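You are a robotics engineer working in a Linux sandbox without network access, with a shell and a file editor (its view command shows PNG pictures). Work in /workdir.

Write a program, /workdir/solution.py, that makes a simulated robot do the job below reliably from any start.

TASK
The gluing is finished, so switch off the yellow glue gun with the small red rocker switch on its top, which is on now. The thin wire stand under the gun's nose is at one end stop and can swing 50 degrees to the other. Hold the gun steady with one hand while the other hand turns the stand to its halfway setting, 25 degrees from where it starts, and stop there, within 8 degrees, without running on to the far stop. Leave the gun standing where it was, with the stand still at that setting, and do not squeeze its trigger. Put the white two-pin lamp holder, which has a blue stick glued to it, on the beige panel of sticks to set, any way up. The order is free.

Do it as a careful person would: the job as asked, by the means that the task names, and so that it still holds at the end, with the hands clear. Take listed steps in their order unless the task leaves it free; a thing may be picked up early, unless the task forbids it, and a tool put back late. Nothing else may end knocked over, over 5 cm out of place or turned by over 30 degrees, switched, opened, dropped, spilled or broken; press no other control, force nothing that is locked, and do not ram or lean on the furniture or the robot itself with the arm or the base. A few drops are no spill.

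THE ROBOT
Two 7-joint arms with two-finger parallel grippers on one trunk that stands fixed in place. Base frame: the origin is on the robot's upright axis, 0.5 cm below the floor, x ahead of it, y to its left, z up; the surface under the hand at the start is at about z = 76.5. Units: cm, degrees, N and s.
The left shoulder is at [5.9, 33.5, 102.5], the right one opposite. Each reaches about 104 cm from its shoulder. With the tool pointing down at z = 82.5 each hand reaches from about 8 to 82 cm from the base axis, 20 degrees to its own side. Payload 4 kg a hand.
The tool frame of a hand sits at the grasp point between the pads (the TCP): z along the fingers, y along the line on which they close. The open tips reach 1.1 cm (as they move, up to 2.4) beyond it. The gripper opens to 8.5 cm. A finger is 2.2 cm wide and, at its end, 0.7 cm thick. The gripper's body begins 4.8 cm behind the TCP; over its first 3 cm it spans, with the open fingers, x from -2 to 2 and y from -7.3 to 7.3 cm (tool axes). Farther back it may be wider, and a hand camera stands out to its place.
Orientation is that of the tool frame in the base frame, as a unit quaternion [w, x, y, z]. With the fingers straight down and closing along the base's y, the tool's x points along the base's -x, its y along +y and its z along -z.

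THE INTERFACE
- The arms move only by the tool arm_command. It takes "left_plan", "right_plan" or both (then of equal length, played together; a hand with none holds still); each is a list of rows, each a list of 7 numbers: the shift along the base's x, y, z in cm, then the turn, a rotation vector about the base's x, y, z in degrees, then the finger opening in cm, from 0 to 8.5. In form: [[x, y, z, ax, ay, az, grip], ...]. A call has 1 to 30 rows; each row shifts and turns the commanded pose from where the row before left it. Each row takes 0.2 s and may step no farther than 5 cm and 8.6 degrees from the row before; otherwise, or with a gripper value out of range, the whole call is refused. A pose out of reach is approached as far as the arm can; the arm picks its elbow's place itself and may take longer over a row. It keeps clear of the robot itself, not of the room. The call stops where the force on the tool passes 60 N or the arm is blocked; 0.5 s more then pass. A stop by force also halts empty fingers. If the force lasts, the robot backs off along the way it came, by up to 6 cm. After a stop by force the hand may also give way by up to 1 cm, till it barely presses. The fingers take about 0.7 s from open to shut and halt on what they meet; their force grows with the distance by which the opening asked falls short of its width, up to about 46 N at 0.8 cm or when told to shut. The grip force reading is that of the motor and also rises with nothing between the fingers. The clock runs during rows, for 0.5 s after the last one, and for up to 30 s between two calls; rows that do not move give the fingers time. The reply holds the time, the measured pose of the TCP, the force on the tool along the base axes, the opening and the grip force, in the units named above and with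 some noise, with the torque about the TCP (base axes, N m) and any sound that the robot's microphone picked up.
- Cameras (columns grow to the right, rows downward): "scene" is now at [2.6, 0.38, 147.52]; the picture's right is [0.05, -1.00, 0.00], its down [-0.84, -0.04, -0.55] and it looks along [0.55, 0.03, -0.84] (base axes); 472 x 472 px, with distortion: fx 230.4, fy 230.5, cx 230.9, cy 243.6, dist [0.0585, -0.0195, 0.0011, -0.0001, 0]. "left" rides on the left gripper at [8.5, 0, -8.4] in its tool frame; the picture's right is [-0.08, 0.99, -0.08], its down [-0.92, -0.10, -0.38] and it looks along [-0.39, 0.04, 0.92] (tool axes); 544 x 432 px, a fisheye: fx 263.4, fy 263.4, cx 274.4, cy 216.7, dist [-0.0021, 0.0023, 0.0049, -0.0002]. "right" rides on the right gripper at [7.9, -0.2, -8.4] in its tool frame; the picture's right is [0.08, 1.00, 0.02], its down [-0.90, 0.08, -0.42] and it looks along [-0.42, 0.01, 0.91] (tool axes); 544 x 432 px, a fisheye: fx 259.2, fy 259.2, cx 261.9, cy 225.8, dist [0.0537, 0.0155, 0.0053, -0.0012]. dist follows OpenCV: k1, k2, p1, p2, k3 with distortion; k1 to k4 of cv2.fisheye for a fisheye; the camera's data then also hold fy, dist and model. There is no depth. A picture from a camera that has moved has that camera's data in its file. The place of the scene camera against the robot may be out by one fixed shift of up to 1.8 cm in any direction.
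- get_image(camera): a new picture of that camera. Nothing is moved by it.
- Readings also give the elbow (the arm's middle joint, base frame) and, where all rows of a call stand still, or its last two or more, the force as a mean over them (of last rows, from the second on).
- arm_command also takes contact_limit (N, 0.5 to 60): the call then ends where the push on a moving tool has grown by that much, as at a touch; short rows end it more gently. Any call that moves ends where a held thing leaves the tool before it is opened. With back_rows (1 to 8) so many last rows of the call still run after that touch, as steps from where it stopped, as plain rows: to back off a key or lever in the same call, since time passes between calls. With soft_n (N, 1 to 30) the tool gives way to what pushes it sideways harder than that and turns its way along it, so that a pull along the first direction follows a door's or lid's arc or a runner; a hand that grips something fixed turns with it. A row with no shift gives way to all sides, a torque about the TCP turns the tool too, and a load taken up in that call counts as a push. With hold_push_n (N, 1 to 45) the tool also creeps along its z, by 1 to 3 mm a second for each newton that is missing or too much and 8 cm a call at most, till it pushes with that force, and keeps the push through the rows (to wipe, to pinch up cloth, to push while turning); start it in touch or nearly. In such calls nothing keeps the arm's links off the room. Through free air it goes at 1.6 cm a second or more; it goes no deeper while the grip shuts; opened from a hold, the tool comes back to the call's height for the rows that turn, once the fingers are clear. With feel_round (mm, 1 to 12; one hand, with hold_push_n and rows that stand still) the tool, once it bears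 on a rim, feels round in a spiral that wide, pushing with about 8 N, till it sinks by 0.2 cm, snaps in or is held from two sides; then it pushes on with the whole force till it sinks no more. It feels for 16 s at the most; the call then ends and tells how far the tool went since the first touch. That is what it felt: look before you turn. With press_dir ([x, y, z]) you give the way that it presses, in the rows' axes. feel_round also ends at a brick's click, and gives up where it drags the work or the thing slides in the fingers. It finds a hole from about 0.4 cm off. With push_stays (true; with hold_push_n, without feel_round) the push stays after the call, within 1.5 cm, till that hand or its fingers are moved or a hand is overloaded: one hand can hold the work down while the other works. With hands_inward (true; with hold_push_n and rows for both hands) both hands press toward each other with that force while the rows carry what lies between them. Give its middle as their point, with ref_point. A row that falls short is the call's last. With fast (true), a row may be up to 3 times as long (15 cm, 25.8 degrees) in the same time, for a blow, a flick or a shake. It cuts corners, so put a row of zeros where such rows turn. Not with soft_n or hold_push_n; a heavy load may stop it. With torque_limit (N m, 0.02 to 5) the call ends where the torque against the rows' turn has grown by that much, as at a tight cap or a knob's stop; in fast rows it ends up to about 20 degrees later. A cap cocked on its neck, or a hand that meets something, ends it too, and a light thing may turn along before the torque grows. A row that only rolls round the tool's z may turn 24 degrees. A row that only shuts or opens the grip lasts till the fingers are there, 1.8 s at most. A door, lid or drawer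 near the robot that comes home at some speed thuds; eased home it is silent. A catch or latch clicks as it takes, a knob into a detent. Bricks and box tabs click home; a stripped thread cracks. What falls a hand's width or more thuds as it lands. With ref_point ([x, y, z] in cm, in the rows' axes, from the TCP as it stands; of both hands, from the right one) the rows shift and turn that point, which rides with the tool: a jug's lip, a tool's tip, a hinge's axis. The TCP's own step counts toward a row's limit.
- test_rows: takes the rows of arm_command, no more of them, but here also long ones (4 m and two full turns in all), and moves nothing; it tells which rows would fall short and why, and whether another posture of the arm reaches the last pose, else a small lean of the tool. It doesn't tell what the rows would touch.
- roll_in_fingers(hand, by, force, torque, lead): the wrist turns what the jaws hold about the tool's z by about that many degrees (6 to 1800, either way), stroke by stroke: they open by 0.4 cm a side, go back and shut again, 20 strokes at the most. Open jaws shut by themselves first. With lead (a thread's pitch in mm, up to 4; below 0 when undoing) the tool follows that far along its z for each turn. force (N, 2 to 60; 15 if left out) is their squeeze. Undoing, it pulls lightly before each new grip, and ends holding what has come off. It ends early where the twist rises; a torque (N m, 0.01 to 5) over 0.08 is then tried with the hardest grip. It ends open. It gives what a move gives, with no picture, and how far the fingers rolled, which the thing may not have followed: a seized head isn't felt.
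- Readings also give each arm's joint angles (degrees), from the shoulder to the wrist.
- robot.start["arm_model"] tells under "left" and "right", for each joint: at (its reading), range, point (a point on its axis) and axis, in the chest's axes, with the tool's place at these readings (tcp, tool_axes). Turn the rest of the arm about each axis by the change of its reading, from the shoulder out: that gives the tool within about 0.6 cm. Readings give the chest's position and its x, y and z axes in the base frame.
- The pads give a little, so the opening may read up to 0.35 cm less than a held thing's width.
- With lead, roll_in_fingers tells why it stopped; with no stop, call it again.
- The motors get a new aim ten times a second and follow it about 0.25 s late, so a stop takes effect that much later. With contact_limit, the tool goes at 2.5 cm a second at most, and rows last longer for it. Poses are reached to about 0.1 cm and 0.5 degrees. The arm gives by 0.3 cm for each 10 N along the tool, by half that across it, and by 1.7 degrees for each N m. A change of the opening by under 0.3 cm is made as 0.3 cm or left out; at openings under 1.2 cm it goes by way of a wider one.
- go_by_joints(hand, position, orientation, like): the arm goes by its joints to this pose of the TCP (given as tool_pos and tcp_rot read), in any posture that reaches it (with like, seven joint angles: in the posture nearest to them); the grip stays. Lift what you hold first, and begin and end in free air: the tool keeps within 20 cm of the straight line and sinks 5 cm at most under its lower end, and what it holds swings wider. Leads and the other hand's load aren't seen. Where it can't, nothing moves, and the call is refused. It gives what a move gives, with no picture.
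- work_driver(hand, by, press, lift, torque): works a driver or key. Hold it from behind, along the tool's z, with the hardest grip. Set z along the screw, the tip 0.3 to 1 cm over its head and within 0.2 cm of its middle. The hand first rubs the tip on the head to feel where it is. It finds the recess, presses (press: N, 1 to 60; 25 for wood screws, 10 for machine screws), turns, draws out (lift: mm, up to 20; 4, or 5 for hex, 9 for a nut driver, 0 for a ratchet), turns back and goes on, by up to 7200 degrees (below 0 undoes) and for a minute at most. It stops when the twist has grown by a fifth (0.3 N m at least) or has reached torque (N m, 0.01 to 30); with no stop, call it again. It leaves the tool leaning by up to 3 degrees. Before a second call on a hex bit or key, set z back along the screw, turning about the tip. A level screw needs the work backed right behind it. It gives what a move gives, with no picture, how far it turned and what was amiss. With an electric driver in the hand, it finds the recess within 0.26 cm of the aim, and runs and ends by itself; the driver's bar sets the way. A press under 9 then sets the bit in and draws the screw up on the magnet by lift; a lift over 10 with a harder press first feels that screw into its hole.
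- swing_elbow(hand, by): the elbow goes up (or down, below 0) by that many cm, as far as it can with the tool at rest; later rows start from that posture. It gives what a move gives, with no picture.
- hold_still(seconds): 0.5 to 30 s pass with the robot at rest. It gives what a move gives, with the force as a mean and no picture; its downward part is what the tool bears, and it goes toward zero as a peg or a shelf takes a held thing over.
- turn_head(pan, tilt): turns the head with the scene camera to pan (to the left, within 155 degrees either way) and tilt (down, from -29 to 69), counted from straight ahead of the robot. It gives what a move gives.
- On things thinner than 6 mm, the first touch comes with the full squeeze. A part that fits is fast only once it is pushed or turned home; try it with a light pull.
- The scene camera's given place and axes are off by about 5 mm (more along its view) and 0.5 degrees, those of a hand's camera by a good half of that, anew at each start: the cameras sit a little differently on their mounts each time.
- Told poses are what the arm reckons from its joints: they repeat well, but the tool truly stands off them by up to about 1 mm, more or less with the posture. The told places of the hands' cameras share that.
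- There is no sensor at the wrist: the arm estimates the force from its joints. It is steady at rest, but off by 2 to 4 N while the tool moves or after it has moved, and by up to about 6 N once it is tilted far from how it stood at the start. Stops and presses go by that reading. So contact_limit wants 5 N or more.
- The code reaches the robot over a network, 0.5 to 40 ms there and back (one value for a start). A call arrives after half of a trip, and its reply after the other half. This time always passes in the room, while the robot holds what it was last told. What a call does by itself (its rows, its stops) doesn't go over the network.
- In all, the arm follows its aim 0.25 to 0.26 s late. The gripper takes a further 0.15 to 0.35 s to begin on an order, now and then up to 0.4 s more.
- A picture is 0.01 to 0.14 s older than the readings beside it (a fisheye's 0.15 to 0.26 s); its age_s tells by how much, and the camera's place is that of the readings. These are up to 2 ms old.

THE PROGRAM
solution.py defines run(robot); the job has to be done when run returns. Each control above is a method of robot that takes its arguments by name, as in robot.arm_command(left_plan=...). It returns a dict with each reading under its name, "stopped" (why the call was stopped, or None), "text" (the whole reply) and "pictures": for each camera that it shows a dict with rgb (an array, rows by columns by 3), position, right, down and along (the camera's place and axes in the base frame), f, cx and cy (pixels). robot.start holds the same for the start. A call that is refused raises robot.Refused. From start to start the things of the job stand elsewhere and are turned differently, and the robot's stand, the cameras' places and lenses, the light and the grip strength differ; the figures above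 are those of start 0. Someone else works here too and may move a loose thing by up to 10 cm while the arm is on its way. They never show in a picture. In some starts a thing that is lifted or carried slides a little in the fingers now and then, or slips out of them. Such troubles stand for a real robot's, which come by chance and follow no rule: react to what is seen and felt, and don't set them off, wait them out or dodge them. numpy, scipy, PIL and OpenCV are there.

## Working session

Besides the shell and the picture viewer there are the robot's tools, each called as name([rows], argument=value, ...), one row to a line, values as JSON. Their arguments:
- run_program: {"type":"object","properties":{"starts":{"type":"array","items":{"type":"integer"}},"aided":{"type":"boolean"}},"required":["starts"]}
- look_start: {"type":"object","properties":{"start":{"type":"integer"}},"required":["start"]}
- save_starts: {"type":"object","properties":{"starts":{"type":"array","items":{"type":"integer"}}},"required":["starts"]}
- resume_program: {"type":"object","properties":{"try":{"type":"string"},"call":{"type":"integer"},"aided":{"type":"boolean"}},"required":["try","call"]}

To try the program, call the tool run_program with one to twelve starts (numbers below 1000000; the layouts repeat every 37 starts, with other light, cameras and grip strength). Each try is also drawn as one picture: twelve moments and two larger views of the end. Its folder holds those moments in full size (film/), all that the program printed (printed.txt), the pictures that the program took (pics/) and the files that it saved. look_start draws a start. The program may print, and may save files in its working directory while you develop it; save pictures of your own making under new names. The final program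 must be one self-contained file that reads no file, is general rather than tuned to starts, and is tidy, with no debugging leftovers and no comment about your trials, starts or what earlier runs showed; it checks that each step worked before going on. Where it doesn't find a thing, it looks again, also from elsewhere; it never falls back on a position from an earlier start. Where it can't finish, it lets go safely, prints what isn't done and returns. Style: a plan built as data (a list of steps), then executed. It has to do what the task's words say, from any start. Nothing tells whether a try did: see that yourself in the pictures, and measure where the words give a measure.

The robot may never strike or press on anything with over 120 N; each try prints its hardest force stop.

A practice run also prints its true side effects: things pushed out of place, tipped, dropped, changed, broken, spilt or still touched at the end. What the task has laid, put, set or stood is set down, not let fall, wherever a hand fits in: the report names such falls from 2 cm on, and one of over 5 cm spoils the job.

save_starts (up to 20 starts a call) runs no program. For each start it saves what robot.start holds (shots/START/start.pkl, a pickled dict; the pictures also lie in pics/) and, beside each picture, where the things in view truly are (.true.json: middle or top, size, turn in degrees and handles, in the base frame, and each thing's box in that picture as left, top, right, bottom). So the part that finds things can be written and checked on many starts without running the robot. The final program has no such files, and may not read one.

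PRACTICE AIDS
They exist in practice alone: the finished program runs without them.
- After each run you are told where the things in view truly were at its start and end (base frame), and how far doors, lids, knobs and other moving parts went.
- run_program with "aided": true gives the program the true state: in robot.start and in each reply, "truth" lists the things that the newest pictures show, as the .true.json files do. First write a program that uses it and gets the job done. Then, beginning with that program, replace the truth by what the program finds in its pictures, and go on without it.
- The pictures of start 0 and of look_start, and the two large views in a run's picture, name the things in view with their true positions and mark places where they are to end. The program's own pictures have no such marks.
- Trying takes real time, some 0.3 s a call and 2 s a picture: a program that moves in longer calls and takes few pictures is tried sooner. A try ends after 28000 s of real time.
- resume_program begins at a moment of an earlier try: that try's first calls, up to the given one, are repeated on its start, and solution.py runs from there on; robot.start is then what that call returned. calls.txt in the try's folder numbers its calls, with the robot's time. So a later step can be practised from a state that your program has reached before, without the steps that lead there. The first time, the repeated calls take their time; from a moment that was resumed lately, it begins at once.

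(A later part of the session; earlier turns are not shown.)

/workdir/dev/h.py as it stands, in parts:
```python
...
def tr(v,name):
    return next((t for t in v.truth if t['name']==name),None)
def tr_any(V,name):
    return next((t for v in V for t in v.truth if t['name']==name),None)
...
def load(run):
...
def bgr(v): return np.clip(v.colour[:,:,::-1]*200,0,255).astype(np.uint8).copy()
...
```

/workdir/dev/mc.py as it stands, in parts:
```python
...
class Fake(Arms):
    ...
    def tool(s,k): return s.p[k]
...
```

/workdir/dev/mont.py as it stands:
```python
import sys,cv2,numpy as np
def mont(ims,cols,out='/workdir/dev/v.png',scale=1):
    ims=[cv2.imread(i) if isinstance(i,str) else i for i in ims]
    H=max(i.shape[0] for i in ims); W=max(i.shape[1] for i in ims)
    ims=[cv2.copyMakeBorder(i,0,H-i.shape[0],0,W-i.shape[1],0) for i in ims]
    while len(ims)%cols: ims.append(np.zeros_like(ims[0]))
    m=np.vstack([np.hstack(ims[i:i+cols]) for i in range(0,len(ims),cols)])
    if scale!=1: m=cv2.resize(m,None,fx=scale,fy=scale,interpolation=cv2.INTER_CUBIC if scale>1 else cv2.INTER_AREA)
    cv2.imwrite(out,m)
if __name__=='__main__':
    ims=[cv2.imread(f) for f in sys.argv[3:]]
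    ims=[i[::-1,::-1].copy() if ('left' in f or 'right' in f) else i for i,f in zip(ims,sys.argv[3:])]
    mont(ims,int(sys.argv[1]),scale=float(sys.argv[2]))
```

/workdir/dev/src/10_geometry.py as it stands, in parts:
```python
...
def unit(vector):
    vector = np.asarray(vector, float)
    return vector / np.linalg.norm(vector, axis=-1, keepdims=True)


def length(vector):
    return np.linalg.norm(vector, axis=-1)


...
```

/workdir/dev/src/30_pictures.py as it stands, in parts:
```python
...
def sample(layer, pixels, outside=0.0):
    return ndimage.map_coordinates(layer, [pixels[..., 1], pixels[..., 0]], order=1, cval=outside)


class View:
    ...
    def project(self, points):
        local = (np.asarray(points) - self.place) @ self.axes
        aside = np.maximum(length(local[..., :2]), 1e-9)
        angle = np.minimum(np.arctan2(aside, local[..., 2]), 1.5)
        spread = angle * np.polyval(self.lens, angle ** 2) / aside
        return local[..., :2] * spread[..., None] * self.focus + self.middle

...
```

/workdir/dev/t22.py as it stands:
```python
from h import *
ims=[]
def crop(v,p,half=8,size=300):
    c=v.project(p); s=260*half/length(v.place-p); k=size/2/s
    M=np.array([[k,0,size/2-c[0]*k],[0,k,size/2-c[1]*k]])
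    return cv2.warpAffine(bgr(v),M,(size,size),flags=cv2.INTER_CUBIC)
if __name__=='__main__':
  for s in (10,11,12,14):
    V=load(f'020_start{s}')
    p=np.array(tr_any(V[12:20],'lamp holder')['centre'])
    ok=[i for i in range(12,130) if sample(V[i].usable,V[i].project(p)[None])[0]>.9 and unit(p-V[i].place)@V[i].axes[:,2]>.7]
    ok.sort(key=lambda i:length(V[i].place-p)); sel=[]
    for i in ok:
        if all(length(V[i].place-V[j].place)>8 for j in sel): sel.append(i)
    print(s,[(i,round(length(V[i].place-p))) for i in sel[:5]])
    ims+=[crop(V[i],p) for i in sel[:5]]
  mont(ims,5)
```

run_program(starts=[10,11,12,14,15,17], aided=true)

```text
start 10: the program ran to its end; ended at 972 s after 2278 calls; force stops 0; side effects: none; picture: runs/021_start10/film.png
truly, at the start (base frame, cm): glue gun middle [82.7, -5.3, 80.4], turned 86.0 degrees; wire stand middle [83.3, 1.3, 77.8], turned to 0.0 degrees (shut 0.0, open 50.0); lamp holder middle [75.3, 18.7, 79.3], turned 151.0 degrees; stick panel middle [38.7, 0.1, 76.8], turned -131.0 degrees; stick lamp shade middle [41.0, 20.3, 81.0], turned -66.0 degrees; hot glue stick middle [60.3, -24.9, 77.5], turned -87.0 degrees; hot glue stick middle [62.0, -25.0, 77.5], turned -85.0 degrees; hot glue stick middle [63.7, -25.1, 77.5], turned -87.0 degrees; popsicle stick middle [59.7, -12.6, 76.7], turned 38.0 degrees; refill tray middle [62.9, -24.9, 77.4], turned -86.0 degrees; hot glue stick middle [65.4, -24.6, 77.5], turned -85.0 degrees; beige peg jaw middle [52.4, -38.0, 77.1], turned to -0.0 degrees (shut 0.0, open 19.0); wooden peg middle [51.9, -38.8, 77.1], turned -45.0 degrees; brown peg jaw middle [58.1, -36.8, 77.1], turned to -0.0 degrees (shut 0.0, open 19.0); popsicle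 stick middle [61.3, -7.7, 76.7], turned -2.0 degrees; wooden peg middle [57.5, -37.6, 77.1], turned -53.0 degrees
truly, at the end (base frame, cm): glue gun switch middle [83.0, -4.6, 88.9], turned to 10.0 degrees (shut -10.0, open 10.0); glue gun middle [82.7, -5.3, 80.4], turned 86.0 degrees; wire stand middle [83.3, 1.3, 77.8], turned to 0.0 degrees (shut 0.0, open 50.0); lamp holder middle [53.0, 6.5, 78.2], turned 144.0 degrees; stick panel middle [38.7, 0.1, 76.8], turned -131.0 degrees; wooden peg middle [51.9, -38.8, 77.1], turned -45.0 degrees; beige peg jaw middle [52.4, -38.0, 77.1], turned to -0.0 degrees (shut 0.0, open 19.0); wooden peg middle [57.5, -37.6, 77.1], turned -53.0 degrees; brown peg jaw middle [58.1, -36.8, 77.1], turned to -0.0 degrees (shut 0.0, open 19.0); stick lamp shade middle [41.0, 20.3, 81.0], turned -66.0 degrees; popsicle stick middle [58.4, 47.8, 76.7], turned -68.0 degrees; hot glue stick middle [60.3, -24.9, 77.5], turned -87.0 degrees; stick offcut middle [65.3, 43.5, 76.7], turned -49.0 degrees; hot glue stick middle [62.0, -25.0, 77.5], turned -85.0 degrees; popsicle stick middle [56.2, 54.0, 76.7], turned -4.0 degrees; hot glue stick middle [63.7, -25.1, 77.5], turned -87.0 degrees
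truly, parts that move: wire stand turns from 0 (shut) to 50 (open) degrees: 0 at the start, 0 to 0 on the way, 0 at the end; beige peg jaw turns from 0 (shut) to 19 (open) degrees: -0 at the start, -0 to -0 on the way, -0 at the end; brown peg jaw turns from 0 (shut) to 19 (open) degrees: -0 at the start, -0 to -0 on the way, -0 at the end; glue gun switch turns from -10 (shut) to 10 (open) degrees: 10 at the start, 10 to 10 on the way, 10 at the end; glue gun trigger turns from 0 (shut) to 20 (open) degrees: -0 at the start, -0 to -0 on the way, -0 at the end; top right small parts cabinet drawer slides from 0 (shut) to 109 (open) mm: 0 at the start, 0 to 0 on the way, 0 at the end; middle right small parts cabinet drawer slides from 0 (shut) to 109 (open) mm: 0 at the start, 0 to 0 on the way, 0 at the end; first table socket switch turns from -10 (shut) to 10 (open) degrees: -10 at the start, -10 to -10 on the way, -10 at the end
Could not carry the lamp holder over the panel: dev drop.
Could not look closely at the lamp holder: the lamp holder is not to be seen.
Could not look closely at the lamp holder: the lamp holder is not to be seen.
Could not look closely at the lamp holder: the lamp holder is not to be seen.
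Could not look closely at the lamp holder: the lamp holder is not to be seen.
Could not look closely at the lamp holder: the lamp holder is not to be seen.
Could not look closely at the lamp holder: the lamp holder is not to be seen.
Not done: look closely at the lamp holder; pick up the lamp holder; carry the lamp holder over the panel; set the lamp holder down on the panel; check that the lamp holder lies on the panel.

start 11: the program ran to its end; ended at 239 s after 156 calls; force stops 0; side effects: none; picture: runs/021_start11/film.png
truly, at the start (base frame, cm): glue gun switch middle [80.5, -9.4, 89.1], turned to 10.0 degrees (shut -10.0, open 10.0); glue gun middle [80.2, -10.1, 80.6], turned 83.0 degrees; wire stand middle [81.0, -3.5, 78.1], turned to 0.0 degrees (shut 0.0, open 50.0); lamp holder middle [71.8, 14.0, 79.6], turned 166.0 degrees; stick panel middle [32.2, 9.5, 77.0], turned -76.0 degrees; stick lamp shade middle [44.4, 28.9, 81.2], turned -64.0 degrees; popsicle stick middle [48.9, -18.1, 76.9], turned 4.0 degrees; square-ended popsicle stick middle [72.3, 15.6, 79.6], turned 0.0 degrees; popsicle stick middle [60.2, 2.5, 76.9], turned -136.0 degrees; popsicle stick middle [52.4, 41.9, 76.9], turned -15.0 degrees; hot glue stick middle [56.7, -28.5, 77.7], turned -90.0 degrees; stick offcut middle [64.3, 38.7, 76.9], turned 85.0 degrees; hot glue stick middle [58.5, -28.7, 77.7], turned -88.0 degrees; popsicle stick middle [71.6, 9.3, 76.9], turned -174.0 degrees; refill tray middle [59.4, -28.7, 77.6], turned -89.0 degrees; hot glue stick middle [60.2, -28.9, 77.7], turned -90.0 degrees
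truly, at the end (base frame, cm): glue gun switch middle [80.5, -9.4, 89.1], turned to 10.0 degrees (shut -10.0, open 10.0); glue gun middle [80.2, -10.1, 80.6], turned 83.0 degrees; wire stand middle [81.0, -3.5, 78.1], turned to 0.0 degrees (shut 0.0, open 50.0); lamp holder middle [31.9, 8.6, 79.1], turned -161.0 degrees; stick panel middle [32.0, 9.7, 77.0], turned -75.0 degrees; stick lamp shade middle [44.4, 28.9, 81.2], turned -64.0 degrees; wooden peg middle [59.4, -44.0, 77.3], turned -79.0 degrees; brown peg jaw middle [60.2, -43.6, 77.3], turned to -0.0 degrees (shut 0.0, open 19.0); popsicle stick middle [52.4, 41.9, 76.9], turned -15.0 degrees; beige peg jaw middle [49.0, -47.2, 77.3], turned to -0.0 degrees (shut 0.0, open 19.0); wooden peg middle [48.1, -47.0, 77.3], turned -118.0 degrees; hot glue stick middle [56.7, -28.5, 77.7], turned -90.0 degrees; hot glue stick middle [58.5, -28.7, 77.7], turned -88.0 degrees; hot glue stick middle [60.2, -28.9, 77.7], turned -90.0 degrees; hot glue stick middle [61.8, -28.4, 77.7], turned -88.0 degrees; refill tray middle [59.4, -28.7, 77.6], turned -89.0 degrees
truly, parts that move: glue gun switch turns from -10 (shut) to 10 (open) degrees: 10 at the start, 10 to 10 on the way, 10 at the end; wire stand turns from 0 (shut) to 50 (open) degrees: 0 at the start, 0 to 0 on the way, 0 at the end; brown peg jaw turns from 0 (shut) to 19 (open) degrees: -0 at the start, -0 to -0 on the way, -0 at the end; beige peg jaw turns from 0 (shut) to 19 (open) degrees: -0 at the start, -0 to -0 on the way, -0 at the end; glue gun trigger turns from 0 (shut) to 20 (open) degrees: -0 at the start, -0 to -0 on the way, -0 at the end; first table socket switch turns from -10 (shut) to 10 (open) degrees: -10 at the start, -10 to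 -10 on the way, -10 at the end
Could not carry the lamp holder over the panel: dev drop.
All done.

start 12: the program ran to its end; ended at 536 s after 330 calls; force stops 0; side effects: holder was dropped, not set down; lamp holder was let fall 5 cm into its place; picture: runs/021_start12/film.png
truly, at the start (base frame, cm): glue gun switch middle [83.7, -5.7, 89.0], turned to 10.0 degrees (shut -10.0, open 10.0); glue gun middle [83.4, -6.4, 80.6], turned 85.0 degrees; lamp holder middle [75.6, 18.1, 79.5], turned 178.0 degrees; stick panel middle [30.7, 6.6, 76.9], turned 42.0 degrees; lid middle [65.6, -7.9, 97.8], turned -78.0 degrees; water bottle middle [65.2, -8.1, 87.5], turned -78.0 degrees; stick lamp shade middle [46.0, 22.3, 81.1], turned -102.0 degrees; hot glue stick middle [60.6, -25.7, 77.7], turned -88.0 degrees; hot glue stick middle [62.3, -25.8, 77.7], turned -86.0 degrees; popsicle stick middle [57.7, -9.5, 76.9], turned 4.0 degrees; hot glue stick middle [64.1, -25.9, 77.7], turned -88.0 degrees; refill tray middle [63.2, -25.7, 77.5], turned -87.0 degrees; hot glue stick middle [65.7, -25.4, 77.7], turned -86.0 degrees; popsicle stick middle [66.2, -15.1, 76.8], turned -19.0 degrees; popsicle stick middle [63.7, -0.7, 76.8], turned -167.0 degrees; beige peg jaw middle [50.9, -43.7, 77.2], turned to -0.0 degrees (shut 0.0, open 19.0)
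truly, at the end (base frame, cm): glue gun switch middle [83.7, -5.7, 89.0], turned to 10.0 degrees (shut -10.0, open 10.0); glue gun middle [83.4, -6.4, 80.6], turned 85.0 degrees; wire stand middle [84.1, 0.1, 78.0], turned to 0.0 degrees (shut 0.0, open 50.0); lamp holder middle [35.7, 8.9, 79.3], turned 123.0 degrees; stick panel middle [30.6, 6.6, 76.9], turned 42.0 degrees; stick lamp shade middle [46.0, 22.3, 81.1], turned -102.0 degrees; beige peg jaw middle [50.9, -43.7, 77.2], turned to -0.0 degrees (shut 0.0, open 19.0); wooden peg middle [50.5, -44.5, 77.2], turned -39.0 degrees; wooden peg middle [60.3, -46.1, 77.2], turned -107.0 degrees; brown peg jaw middle [61.2, -46.1, 77.2], turned to -0.0 degrees (shut 0.0, open 19.0); popsicle stick middle [48.6, 47.2, 76.8], turned -30.0 degrees; lid middle [65.6, -7.9, 97.8], turned -78.0 degrees; hot glue stick middle [60.6, -25.7, 77.7], turned -88.0 degrees; hot glue stick middle [62.3, -25.8, 77.7], turned -86.0 degrees; hot glue stick middle [64.1, -25.9, 77.7], turned -88.0 degrees; popsicle stick middle [57.9, 53.3, 76.8], turned -5.0 degrees
truly, parts that move: glue gun switch turns from -10 (shut) to 10 (open) degrees: 10 at the start, 10 to 10 on the way, 10 at the end; beige peg jaw turns from 0 (shut) to 19 (open) degrees: -0 at the start, -0 to -0 on the way, -0 at the end; brown peg jaw turns from 0 (shut) to 19 (open) degrees: -0 at the start, -0 to -0 on the way, -0 at the end; glue gun trigger turns from 0 (shut) to 20 (open) degrees: -0 at the start, -0 to -0 on the way, -0 at the end; wire stand turns from 0 (shut) to 50 (open) degrees: 0 at the start, 0 to 0 on the way, 0 at the end
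Could not carry the lamp holder over the panel: dev drop.
Could not pick up the lamp holder: the left hand has no free way within its reach.
Could not pick up the lamp holder: the left hand has no free way within its reach.
Could not pick up the lamp holder: the left hand has no free way within its reach.
Could not pick up the lamp holder: the left hand has no free way within its reach.
Could not pick up the lamp holder: the left hand has no free way within its reach.
Could not pick up the lamp holder: the left hand has no free way within its reach.
Not done: pick up the lamp holder; carry the lamp holder over the panel; set the lamp holder down on the panel; check that the lamp holder lies on the panel.

start 14: the program ran to its end; ended at 261 s after 162 calls; force stops 0; side effects: none; picture: runs/021_start14/film.png
truly, at the start (base frame, cm): glue gun middle [80.3, -12.0, 80.4], turned 76.0 degrees; lamp holder middle [77.6, 10.7, 79.3], turned 169.0 degrees; stick panel middle [38.6, -5.7, 76.8], turned 88.0 degrees; bead jar lid middle [57.4, 9.5, 85.5], turned -156.0 degrees; lid middle [63.9, -1.9, 97.6], turned -133.0 degrees; stick lamp shade middle [48.3, 29.8, 81.0], turned -92.0 degrees; bead jar middle [57.4, 9.5, 81.2], turned -156.0 degrees; water bottle middle [63.9, -1.9, 87.2], turned -133.0 degrees; popsicle stick middle [55.4, 4.3, 76.7], turned 170.0 degrees; hot glue stick middle [54.9, -27.5, 77.5], turned -96.0 degrees; hot glue stick middle [56.5, -27.9, 77.5], turned -94.0 degrees; wooden peg middle [50.1, -37.4, 77.1], turned -84.0 degrees; beige peg jaw middle [50.9, -37.1, 77.1], turned to -0.0 degrees (shut 0.0, open 19.0); hot glue stick middle [58.2, -28.3, 77.5], turned -96.0 degrees; refill tray middle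 [57.4, -28.0, 77.4], turned -95.0 degrees; hot glue stick middle [59.9, -28.0, 77.5], turned -94.0 degrees
truly, at the end (base frame, cm): glue gun switch middle [80.7, -11.3, 88.9], turned to 10.0 degrees (shut -10.0, open 10.0); glue gun middle [80.3, -12.0, 80.4], turned 76.0 degrees; lamp holder middle [39.1, -6.3, 79.1], turned -129.0 degrees; stick panel middle [38.6, -5.7, 76.8], turned 88.0 degrees; stick lamp shade middle [48.3, 29.8, 81.0], turned -92.0 degrees; beige peg jaw middle [50.9, -37.1, 77.1], turned to -0.0 degrees (shut 0.0, open 19.0); brown peg jaw middle [51.7, -47.6, 77.1], turned to -0.0 degrees (shut 0.0, open 19.0); wooden peg middle [50.9, -47.4, 77.1], turned -121.0 degrees; wooden peg middle [50.1, -37.4, 77.1], turned -84.0 degrees; popsicle stick middle [58.6, 43.9, 76.7], turned 20.0 degrees; hot glue stick middle [58.2, -28.3, 77.5], turned -96.0 degrees; hot glue stick middle [56.5, -27.9, 77.5], turned -94.0 degrees; hot glue stick middle [54.9, -27.5, 77.5], turned -96.0 degrees; hot glue stick middle [59.9, -28.0, 77.5], turned -94.0 degrees; refill tray middle [57.4, -28.0, 77.4], turned -95.0 degrees; bead jar lid middle [57.4, 9.5, 85.5], turned -156.0 degrees
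truly, parts that move: beige peg jaw turns from 0 (shut) to 19 (open) degrees: -0 at the start, -0 to -0 on the way, -0 at the end; brown peg jaw turns from 0 (shut) to 19 (open) degrees: -0 at the start, -0 to -0 on the way, -0 at the end; glue gun switch turns from -10 (shut) to 10 (open) degrees: 10 at the start, 10 to 10 on the way, 10 at the end; wire stand turns from 0 (shut) to 50 (open) degrees: 0 at the start, 0 to 0 on the way, 0 at the end; glue gun trigger turns from 0 (shut) to 20 (open) degrees: -0 at the start, -0 to -0 on the way, -0 at the end; first table socket switch turns from -10 (shut) to 10 (open) degrees: -10 at the start, -10 to -10 on the way, -10 at the end
Could not carry the lamp holder over the panel: dev drop.
All done.

start 15: the program ran to its end; ended at 238 s after 159 calls; force stops 0; side effects: none; picture: runs/021_start15/film.png
truly, at the start (base frame, cm): glue gun switch middle [79.8, -13.4, 88.9], turned to 10.0 degrees (shut -10.0, open 10.0); glue gun middle [79.4, -14.1, 80.5], turned 77.0 degrees; lamp holder middle [72.9, 9.3, 79.4], turned 145.0 degrees; stick panel middle [31.6, 2.2, 76.9], turned 47.0 degrees; stick lamp shade middle [47.5, 23.9, 81.1], turned -106.0 degrees; hot glue stick middle [54.4, -30.3, 77.6], turned -95.0 degrees; hot glue stick middle [56.1, -30.6, 77.6], turned -93.0 degrees; hot glue stick middle [57.8, -30.9, 77.6], turned -95.0 degrees; refill tray middle [57.0, -30.6, 77.5], turned -94.0 degrees; popsicle stick middle [50.6, -19.0, 76.8], turned 15.0 degrees; hot glue stick middle [59.5, -30.6, 77.6], turned -93.0 degrees; beige peg jaw middle [46.8, -41.1, 77.2], turned to -0.0 degrees (shut 0.0, open 19.0); wooden peg middle [46.0, -41.6, 77.2], turned -73.0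 degrees; popsicle stick middle [55.0, -19.5, 76.8], turned 19.0 degrees; bead jar lid middle [68.3, 24.9, 85.6], turned 116.0 degrees; popsicle stick middle [55.4, 4.7, 76.8], turned 151.0 degrees
truly, at the end (base frame, cm): glue gun switch middle [79.8, -13.4, 88.9], turned to 10.0 degrees (shut -10.0, open 10.0); glue gun middle [79.4, -14.1, 80.5], turned 77.0 degrees; wire stand middle [80.9, -7.6, 77.9], turned to 0.0 degrees (shut 0.0, open 50.0); lamp holder middle [30.4, 2.6, 79.1], turned 170.0 degrees; stick panel middle [31.0, 2.1, 76.9], turned 43.0 degrees; stick lamp shade middle [47.5, 23.9, 81.1], turned -106.0 degrees; bead jar lid middle [68.3, 24.9, 85.6], turned 116.0 degrees; beige peg jaw middle [46.8, -41.1, 77.2], turned to -0.0 degrees (shut 0.0, open 19.0); wooden peg middle [46.0, -41.6, 77.2], turned -73.0 degrees; popsicle stick middle [53.2, 45.3, 76.8], turned -13.0 degrees; hot glue stick middle [57.8, -30.9, 77.6], turned -95.0 degrees; hot glue stick middle [56.1, -30.6, 77.6], turned -93.0 degrees; hot glue stick middle [54.4, -30.3, 77.6], turned -95.0 degrees; brown peg jaw middle [55.6, -53.0, 77.2], turned to -0.0 degrees (shut 0.0, open 19.0); wooden peg middle [54.7, -53.5, 77.2], turned -76.0 degrees; hot glue stick middle [59.5, -30.6, 77.6], turned -93.0 degrees
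truly, parts that move: glue gun switch turns from -10 (shut) to 10 (open) degrees: 10 at the start, 10 to 10 on the way, 10 at the end; beige peg jaw turns from 0 (shut) to 19 (open) degrees: -0 at the start, -0 to -0 on the way, -0 at the end; brown peg jaw turns from 0 (shut) to 19 (open) degrees: -0 at the start, -0 to -0 on the way, -0 at the end; wire stand turns from 0 (shut) to 50 (open) degrees: 0 at the start, 0 to 0 on the way, 0 at the end; glue gun trigger turns from 0 (shut) to 20 (open) degrees: -0 at the start, -0 to -0 on the way, -0 at the end; first table socket switch turns from -10 (shut) to 10 (open) degrees: -10 at the start, -10 to -10 on the way, -10 at the end
Could not carry the lamp holder over the panel: dev drop.
All done.

start 17: the program ran to its end; ended at 1148 s after 1802 calls; force stops 0; side effects: bottle tipped; bottle was pushed out of place; bottle/cap was dropped, not set down; picture: runs/021_start17/film.png
truly, at the start (base frame, cm): glue gun middle [80.4, -15.2, 79.2], turned 75.0 degrees; wire stand middle [82.2, -8.9, 76.6], turned to 0.0 degrees (shut 0.0, open 50.0); lamp holder middle [76.1, 9.0, 78.1], turned 158.0 degrees; stick panel middle [34.1, 8.5, 75.6], turned -93.0 degrees; lid middle [62.4, -0.7, 96.4], turned -140.0 degrees; stick lamp shade middle [48.3, 25.4, 79.8], turned -58.0 degrees; water bottle middle [62.4, -0.7, 86.0], turned -140.0 degrees; popsicle stick middle [49.9, -12.4, 75.5], turned 17.0 degrees; hot glue stick middle [54.8, -30.4, 76.3], turned -97.0 degrees; hot glue stick middle [56.4, -30.8, 76.3], turned -95.0 degrees; hot glue stick middle [58.1, -31.2, 76.3], turned -97.0 degrees; refill tray middle [57.3, -30.9, 76.2], turned -96.0 degrees; popsicle stick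 middle [58.5, -18.1, 75.5], turned 14.0 degrees; popsicle stick middle [54.2, -3.0, 75.5], turned -114.0 degrees; hot glue stick middle [59.8, -30.9, 76.3], turned -95.0 degrees; wooden peg middle [52.1, -44.6, 75.9], turned -83.0 degrees
truly, at the end (base frame, cm): glue gun switch middle [80.8, -14.6, 87.7], turned to 10.0 degrees (shut -10.0, open 10.0); glue gun middle [80.4, -15.2, 79.2], turned 75.0 degrees; wire stand middle [82.2, -8.9, 76.6], turned to 0.0 degrees (shut 0.0, open 50.0); lamp holder middle [40.5, 10.7, 77.3], turned 177.0 degrees; stick panel middle [34.1, 8.5, 75.6], turned -93.0 degrees; stick lamp shade middle [48.3, 25.4, 79.8], turned -58.0 degrees; brown peg jaw middle [53.0, -44.2, 75.9], turned to -0.0 degrees (shut 0.0, open 19.0); wooden peg middle [52.1, -44.6, 75.9], turned -83.0 degrees; hot glue stick middle [58.1, -31.2, 76.3], turned -97.0 degrees; hot glue stick middle [56.4, -30.8, 76.3], turned -95.0 degrees; hot glue stick middle [54.8, -30.4, 76.3], turned -97.0 degrees; hot glue stick middle [59.8, -30.9, 76.3], turned -95.0 degrees; refill tray middle [57.3, -30.9, 76.2], turned -96.0 degrees; beige peg jaw middle [45.6, -49.1, 75.9], turned to -0.0 degrees (shut 0.0, open 19.0); wooden peg middle [44.7, -49.4, 75.9], turned -91.0 degrees; popsicle stick middle [58.4, 46.4, 75.5], turned -28.0 degrees
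truly, parts that move: wire stand turns from 0 (shut) to 50 (open) degrees: 0 at the start, 0 to 0 on the way, 0 at the end; brown peg jaw turns from 0 (shut) to 19 (open) degrees: -0 at the start, -0 to -0 on the way, -0 at the end; beige peg jaw turns from 0 (shut) to 19 (open) degrees: -0 at the start, -0 to -0 on the way, -0 at the end; glue gun switch turns from -10 (shut) to 10 (open) degrees: 10 at the start, 10 to 10 on the way, 10 at the end; glue gun trigger turns from 0 (shut) to 20 (open) degrees: -0 at the start, -0 to -0 on the way, -0 at the end; first table socket switch turns from -10 (shut) to 10 (open) degrees: -10 at the start, -10 to -10 on the way, -10 at the end; second table socket switch turns from -10 (shut) to 10 (open) degrees: -10 at the start, -10 to -10 on the way, -10 at the end
Could not carry the lamp holder over the panel: dev drop.
Could not look closely at the lamp holder: the left hand fell short.
Could not look closely at the lamp holder: the lamp holder is not to be seen.
Could not look closely at the lamp holder: the lamp holder is not to be seen.
Could not look closely at the lamp holder: the lamp holder is not to be seen.
Could not look closely at the lamp holder: the lamp holder is not to be seen.
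Could not look closely at the lamp holder: the lamp holder is not to be seen.
Not done: look closely at the lamp holder; pick up the lamp holder; carry the lamp holder over the panel; set the lamp holder down on the panel; check that the lamp holder lies on the panel.
```

```bash
cd /workdir/dev; python brief.py 021 | cut -c1-900; grep -n -E "thud|stop|!!|choose" ../runs/021_start17/log.txt | head -20; grep -m12 -E "sight lamp" ../runs/021_start12/log.txt | sed -n 3,6p
cat > t31.py <<'E'
from t22 import *
ims=[]
for s in map(int,sys.argv[2:]):
    V=load(f'{sys.argv[1]}_start{s}')
    t=tr_any(V[12:20],'lamp holder'); p=np.array(t['centre']); print(t['tilt'])
    ok=[i for i in range(12,len(V)) if sample(V[i].usable,V[i].project(p)[None])[0]>.9 and unit(p-V[i].place)@V[i].axes[:,2]>.7]
    ok.sort(key=lambda i:length(V[i].place-p)); sel=[]
    for i in ok:
        if all(length(V[i].place-V[j].place)>8 for j in sel): sel.append(i)
    print(s,[(i,round(length(V[i].place-p))) for i in sel[:5]])
    ims+=[crop(V[i],p) for i in sel[:5]]
mont(ims,5)
E
python t31.py 021 10 12 17
```

```text
021_start10 L.77/.6 L.98/.76 L.63/.6 L.61/.6 short L.65/.63 L.69/.59 short L.59/.57 L.54/.47 !!'the lamp holder is not to be seen@shot 20 call 88 L.61/.61 L.57/.53 L.61/.6 L.62/.62 L.68/.64 L.63/.61 !!'the lamp holder is not to be seen@shot 43 call 513 L.62/.62 L.69/.63 L.59/.58 L.58/.53 short L.63/.63 short !!'the lamp holder is not to be seen@shot 66 call 616 L.64/.58 L.61/.6 short L.61/.61 short L.6/.6 short L.68/.64 L.57/.56 !!'the lamp holder is not to be seen@shot 86 call 1029 L.66/.62 L.59/.59 short L.63/.62 short L.62/.56 L.49/.47 short L.62/.61 !!'the lamp holder is not to be seen@shot 109 call 1677 L.62/.62 L.6/.59 short L.59/.57 L.68/.6 L.64/.63 L.64/.63 !!'the lamp holder is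 not to be seen@shot 132 call 2118
021_start11 L.84/.59 L.98/.68 L.87/.84 L.86/.85 carry_(d0.00 c0.01 top6.7) P.88 carry_(d0.00 c0.01 top6.7) P.72 stop P.98 L.84/.82
021_start12 L.78/.61 L.97/.7 L.8/.78 L.8/.79 !!he left hand has no free way within its reach@shot 23 call 103 L.82/.79 L.8/.79 !!he left hand has no free way within its reach@shot 34 call 146 L.86/.83 L.81/.79 !!he left hand has no free way within its reach@shot 45 call 189 L.85/.82 L.79/.78 !!he left hand has no free way within its reach@shot 56 call 232 L.81/.78 L.83/.81 !!he left hand has no free way within its reach@shot 67 call 275 L.84/.81 L.82/.81 !!he left hand has no free way within its reach@shot 78 call 318
021_start14 L.74/.66 L.98/.77 L.82/.77 short L.8/.77 carry_(d0.00 c0.00 top6.7) P.71 carry_(d0.00 c0.00 top6.6) P.8 stop P.98 L.91/.88
021_start15 L.74/.62 L.95/.63 L.77/.63 L.93/.75 carry_(d0.00 c0.00 top6.3) P.79 carry_(d0.00 c0.00 top6.3) P.73 stop short P.98 L.88/.68
021_start17 L.71/.62 L.98/.8 thud L.67/.65 L.73/.6 short !!'the left hand fell short@shot 20 call 88 L.68/.6 L.75/.6 L.57/.54 L.57/.57 short L.66/.65 L.61/.6 short L.6/.58 L.57/.54 !!'the lamp holder is not to be seen@shot 31 call 325 L.67/.63 L.72/.6 short L.57/.55 L.6/.55 L.66/.61 L.62/.57 L.61/.6 L.56/.56 !!'the lamp holder is not to be seen@shot 60 call 520 L.69/.67 L.61/.57 L.76/.59 short L.62/.61 L.63/.62 L.59/.57 L.59/.52 L.63/.59 L.85/.68 short L.74/.63 !!'the lamp holder is not to be seen@shot 89 call 857 L.67/.61 L.71/.59 short L.59/.57 L.67/.63 L.57/.57 L.59/.5 L.55/.55 L.64/.6 L.75/.53 !!'the lamp holder is not to be seen@shot 124 call 1143 L.63/.63 L.76/.59 short L.61/.57 L.55/.54 L.69/.59 L.64/.57 L.56/.54 L.61/.59 !!'the lamp holder is not to be seen@shot 156 call 1479
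13:   choose pick_up_holder dislike 3.14 crowd 0.00 [75.77  8.14 78.65] hd 0 tilt 6 top 11.1
16:   choose _bad_carry dislike 0.32 crowd 0.01 [37.56  7.34 82.2 ] hd -2 tilt 6 top 6.7
17:   call 59 arm_command None ['heard: thud'] ([-1.4, -1.4, 3.6], [2.6, -2.7, -1.5])
216:!! Trouble('the left hand fell short')
292:   choose travel dislike 0.50 crowd 0.14 [71.08 52.62 93.53] hd -20 tilt 35 top 20.0
295:!! Trouble('the lamp holder is not to be seen')
515:!! Trouble('the lamp holder is not to be seen')
656:!! Trouble('the lamp holder is not to be seen')
861:!! Trouble('the lamp holder is not to be seen')
1083:!! Trouble('the lamp holder is not to be seen')
   sight lamp holder [0.8  0.78 0.75 0.64] [36.92 11.46 78.23] up [-0.62  0.74  0.28]
   sight lamp holder [0.8  0.79 0.64 0.64] [36.77 11.27 77.72] up [-0.58  0.73  0.36]
   sight lamp holder [0.82 0.79 0.67 0.67] [37.01 11.42 78.42] up [-0.63  0.74  0.23]
   sight lamp holder [0.8  0.79 0.76 0.73] [36.74 11.3  77.8 ] up [-0.58  0.73  0.36]
98
10 [(111, 26), (133, 33), (46, 35), (82, 45), (106, 46)]
112
12 [(44, 26), (42, 40), (26, 45), (60, 46), (12, 49)]
43
17 [(115, 25), (133, 28), (61, 29), (112, 30), (146, 31)]
```

View /workdir/dev/v.png

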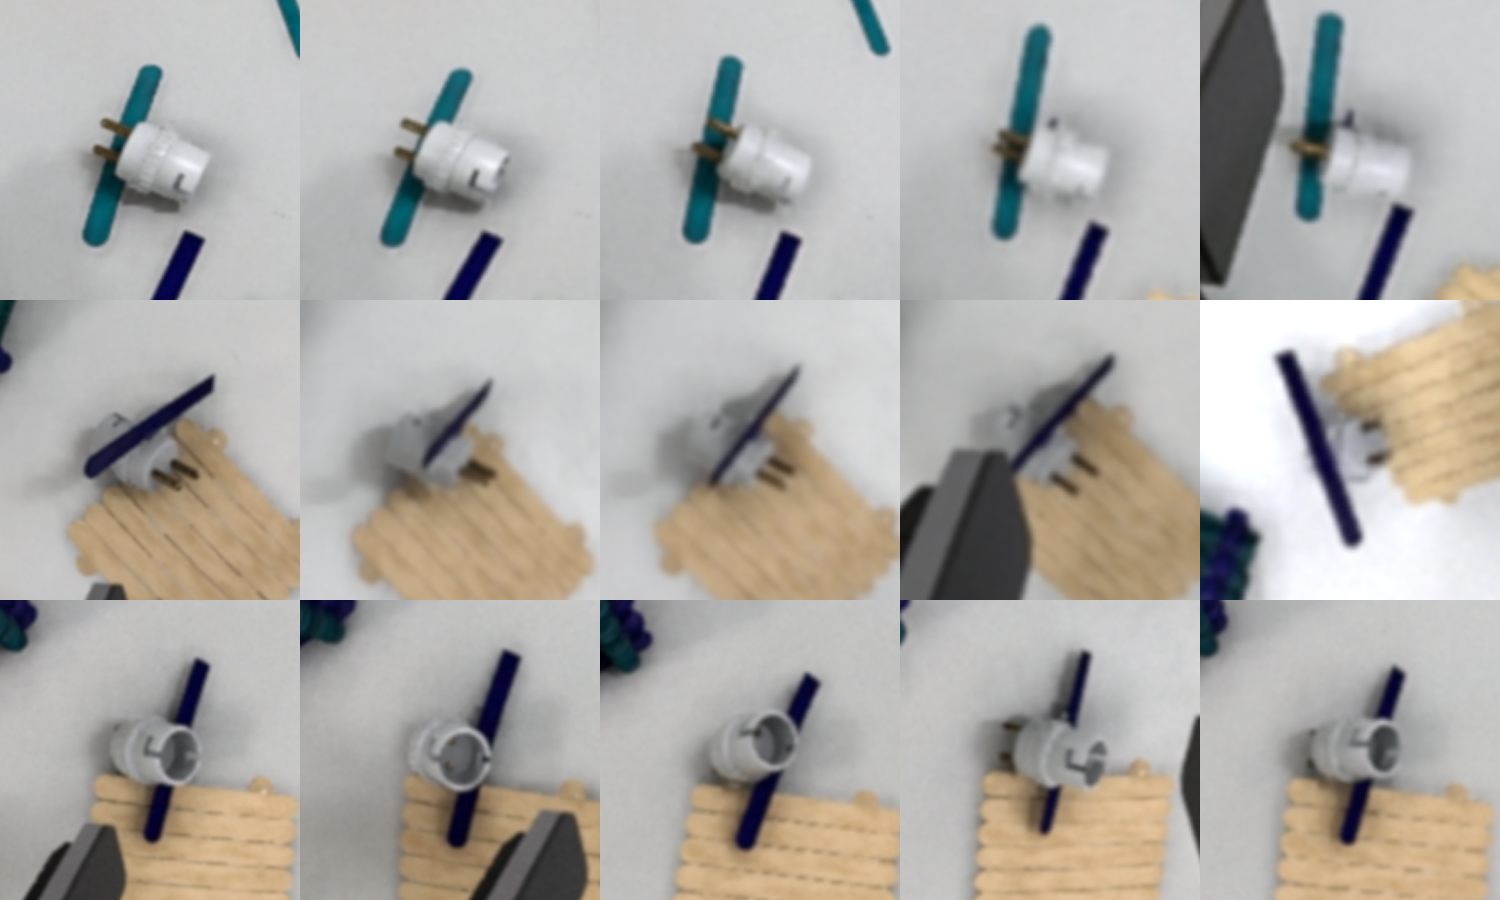

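```bash
cd /workdir/dev; cat > t32.py <<'E'
from h import *
V=load('021_start17'); last=None
for i,v in enumerate(V):
    t=tr(v,'water bottle')
    if t:
        if t['centre']!=last: print(i,'prev seen',j if last else None,t['centre'],t['tilt']); last=t['centre']
        j=i
for i in range(19,45): print(i,V[i].hand[0],V[i].tool.place,end='; ')
E
python t32.py; sed -n '24,30p;212,220p' ../runs/021_start17/log.txt | cut -c1-220; sed -n '1,3p' ../runs/021_start17/calls.txt | cut -c1-200; grep -v test_rows ../runs/021_start17/calls.txt | awk '$1+0>=100 && $1+0<=302' | cut -c1-170
```

```text
0 prev seen None [62.4, -0.7, 86.0] 0
13 prev seen 11 [74.7, -0.8, 78.6] 90
19 l [ 48.96  40.81 111.99]; 20 l [ 31.47  16.4  102.14]; 21 l [27.4   2.4  93.08]; 22 l [36.41  6.45 91.06]; 23 r [ 35.7  -17.98 111.99]; 24 r [ 67.72 -19.98 110.03]; 25 r [ 52.75 -43.94 111.96]; 26 l [ 31.69  18.05 112.05]; 27 l [ 43.67  -1.93 111.96]; 28 l [ 65.7    0.02 110.  ]; 29 l [ 69.7   22.1  109.96]; 30 l [ 47.68  36.11 111.99]; 31 l [ 31.43  16.44 102.13]; 32 l [27.5   2.36 93.1 ]; 33 l [36.47  6.41 91.21]; 34 l [64.65 -9.08 93.77]; 35 l [ 63.58 -28.02  93.9 ]; 36 l [ 69.68 -19.08  88.81]; 37 l [38.18 -1.76 92.78]; 38 l [ 37.07 -20.71  92.69]; 39 l [ 43.   -11.85  87.68]; 40 l [ 58.31  54.51 102.64]; 41 l [60.13 40.82 93.54]; 42 l [66.23 49.89 88.61]; 43 l [70.7  42.47 92.84]; 44 l [72.6  23.42 92.85];    sight lamp holder [0.67 0.65 0.59 0.57] [40.18  9.6  79.56] up [-0.06 -0.62 -0.78]
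   sight lamp holder [0.73 0.6  0.59 0.58] [39.82  9.58 79.57] up [-0.06 -0.64 -0.77]
   call 104 test_rows None [] left hand would fall short: row 1 (row 1: joint 1 at its end (1 is at the shoulder); short by 8.9 cm and 0.0 d
   call 105 test_rows None [] left hand would fall short: row 1 (row 1: joint 1 at its end (1 is at the shoulder); short by 8.1 cm and 0.0 d
   call 106 test_rows None [] left hand would fall short: row 1 (row 1: joint 1 at its end (1 is at the shoulder); short by 9.1 cm and 0.0 d
   call 107 test_rows None [] left hand would fall short: row 1 (row 1: joint 1 at its end (1 is at the shoulder); short by 9.9 cm and 0.0 d
   call 108 test_rows None [] left hand would fall short: row 1 (row 1: joint 1 at its end (1 is at the shoulder); short by 8.3 cm and 0.0 d
   call 290 test_rows None [] left hand would fall short: row 1 (row 1: joint 1 at its end (1 is at the shoulder); short by 6.1 cm and 0.0 d
   call 291 test_rows None [] left hand would fall short: row 1 (row 1: joint 1 at its end (1 is at the shoulder); short by 0.8 cm and 0.0 d
   call 292 test_rows None [] left hand would fall short: row 1 (row 1: joint 1 at its end (1 is at the shoulder); short by 11.9 cm and 0.0 
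   call 293 test_rows None [] left hand would fall short: row 1 (row 1: joint 1 at its end (1 is at the shoulder); short by 6.1 cm and 0.0 d
!! Trouble('the left hand fell short')
   cpu 21.4 w 8.52 8.52 [-175  -47  -86   84  -82  103   74] [-34  21  -7  77 -32  84 -54]
== look for the lamp holder and the panel t 192.5 shot 23 call 301
   sight glue gun [0.92 0.76] [82.1  -9.   79.37] up [-0.01 -0.02  1.  ]
   sight panel of sticks [0.88 0.88] [33.85  8.09 75.85] up [ 0. -0.  1.]
1 1.2 s arm_command
2 2.0 s arm_command
3 12.5 s go_by_joints
101 174.0 s arm_command
102 175.0 s hold_still
103 175.0 s get_image
296 189.4 s arm_command
297 190.2 s arm_command
299 191.7 s arm_command
301 192.5 s arm_command
302 195.1 s go_by_joints
```

```bash
cd /workdir/dev && sed -n '10,22p' ../runs/021_start17/log.txt | cut -c1-200; sed -n '44,70p' ../runs/021_start17/calls.txt | tr '\n' ';'; ls ../runs/021_start17/film; python - <<'E'
from h import *
V=load('021_start17')
H=np.load('/workdir/runs/021_start17/heights8.npy')
im=cv2.applyColorMap((H*10).astype(np.uint8),cv2.COLORMAP_JET)[::-1,::-1]
mont([cv2.resize(im,None,fx=5,fy=5,interpolation=cv2.INTER_NEAREST),bgr(V[3]),bgr(V[12])],3)
E
```

```text
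   sight lamp holder [0.98 0.8  0.68 0.68] [75.96  8.41 75.45] up [ 0.   -0.01  1.  ]
   cpu 19.3 w 8.52 8.52 [ 22  39   3  93 -10  13 -14] [-36  25  -8  72 -32  87 -54]
== pick up the lamp holder t 76.5 shot 11 call 43
   choose pick_up_holder dislike 3.14 crowd 0.00 [75.77  8.14 78.65] hd 0 tilt 6 top 11.1
   confirm lamp holder 0.95 of 0.95
   cpu 0.2 w 3.27 8.52 [ 17  72 -18  24  19  79  74] [-36  25  -8  72 -32  87 -54]
   choose _bad_carry dislike 0.32 crowd 0.01 [37.56  7.34 82.2 ] hd -2 tilt 6 top 6.7
   call 59 arm_command None ['heard: thud'] ([-1.4, -1.4, 3.6], [2.6, -2.7, -1.5])
== look for the lamp holder and the panel t 117.7 shot 12 call 63
   sight glue gun [0.93 0.76] [82.17 -9.05 79.28] up [-0.01 -0.02  1.  ]
   sight panel of sticks [0.87 0.87] [34.09  8.09 75.86] up [0. 0. 1.]
   cpu 4.0 w 8.52 8.52 [-21   2   6  99 -27  63  33] [-34  21  -7  77 -32  84 -54]
   table 75.46233701999444
44 83.5 s test_rows;45 84.9 s arm_command;46 84.9 s test_rows;47 88.2 s arm_command;48 89.2 s hold_still;49 89.2 s get_image;50 93.2 s arm_command;51 94.5 s arm_command;52 96.1 s arm_command;53 97.4 s arm_command;54 98.0 s test_rows;55 102.0 s arm_command;56 103.8 s arm_command;57 105.3 s arm_command;58 107.6 s arm_command;59 113.5 s arm_command;60 113.5 s test_rows;61 117.0 s arm_command;62 117.0 s test_rows;63 117.7 s arm_command;64 120.4 s go_by_joints;65 121.5 s hold_still;66 121.5 s get_image;67 125.0 s go_by_joints;68 126.0 s hold_still;69 126.0 s get_image;70 128.7 s go_by_joints;00_0s.png
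01_48s.png
02_89s.png
03_129s.png
04_175s.png
05_258s.png
06_335s.png
07_471s.png
08_608s.png
09_858s.png
10_1015s.png
11_1148s.png
```

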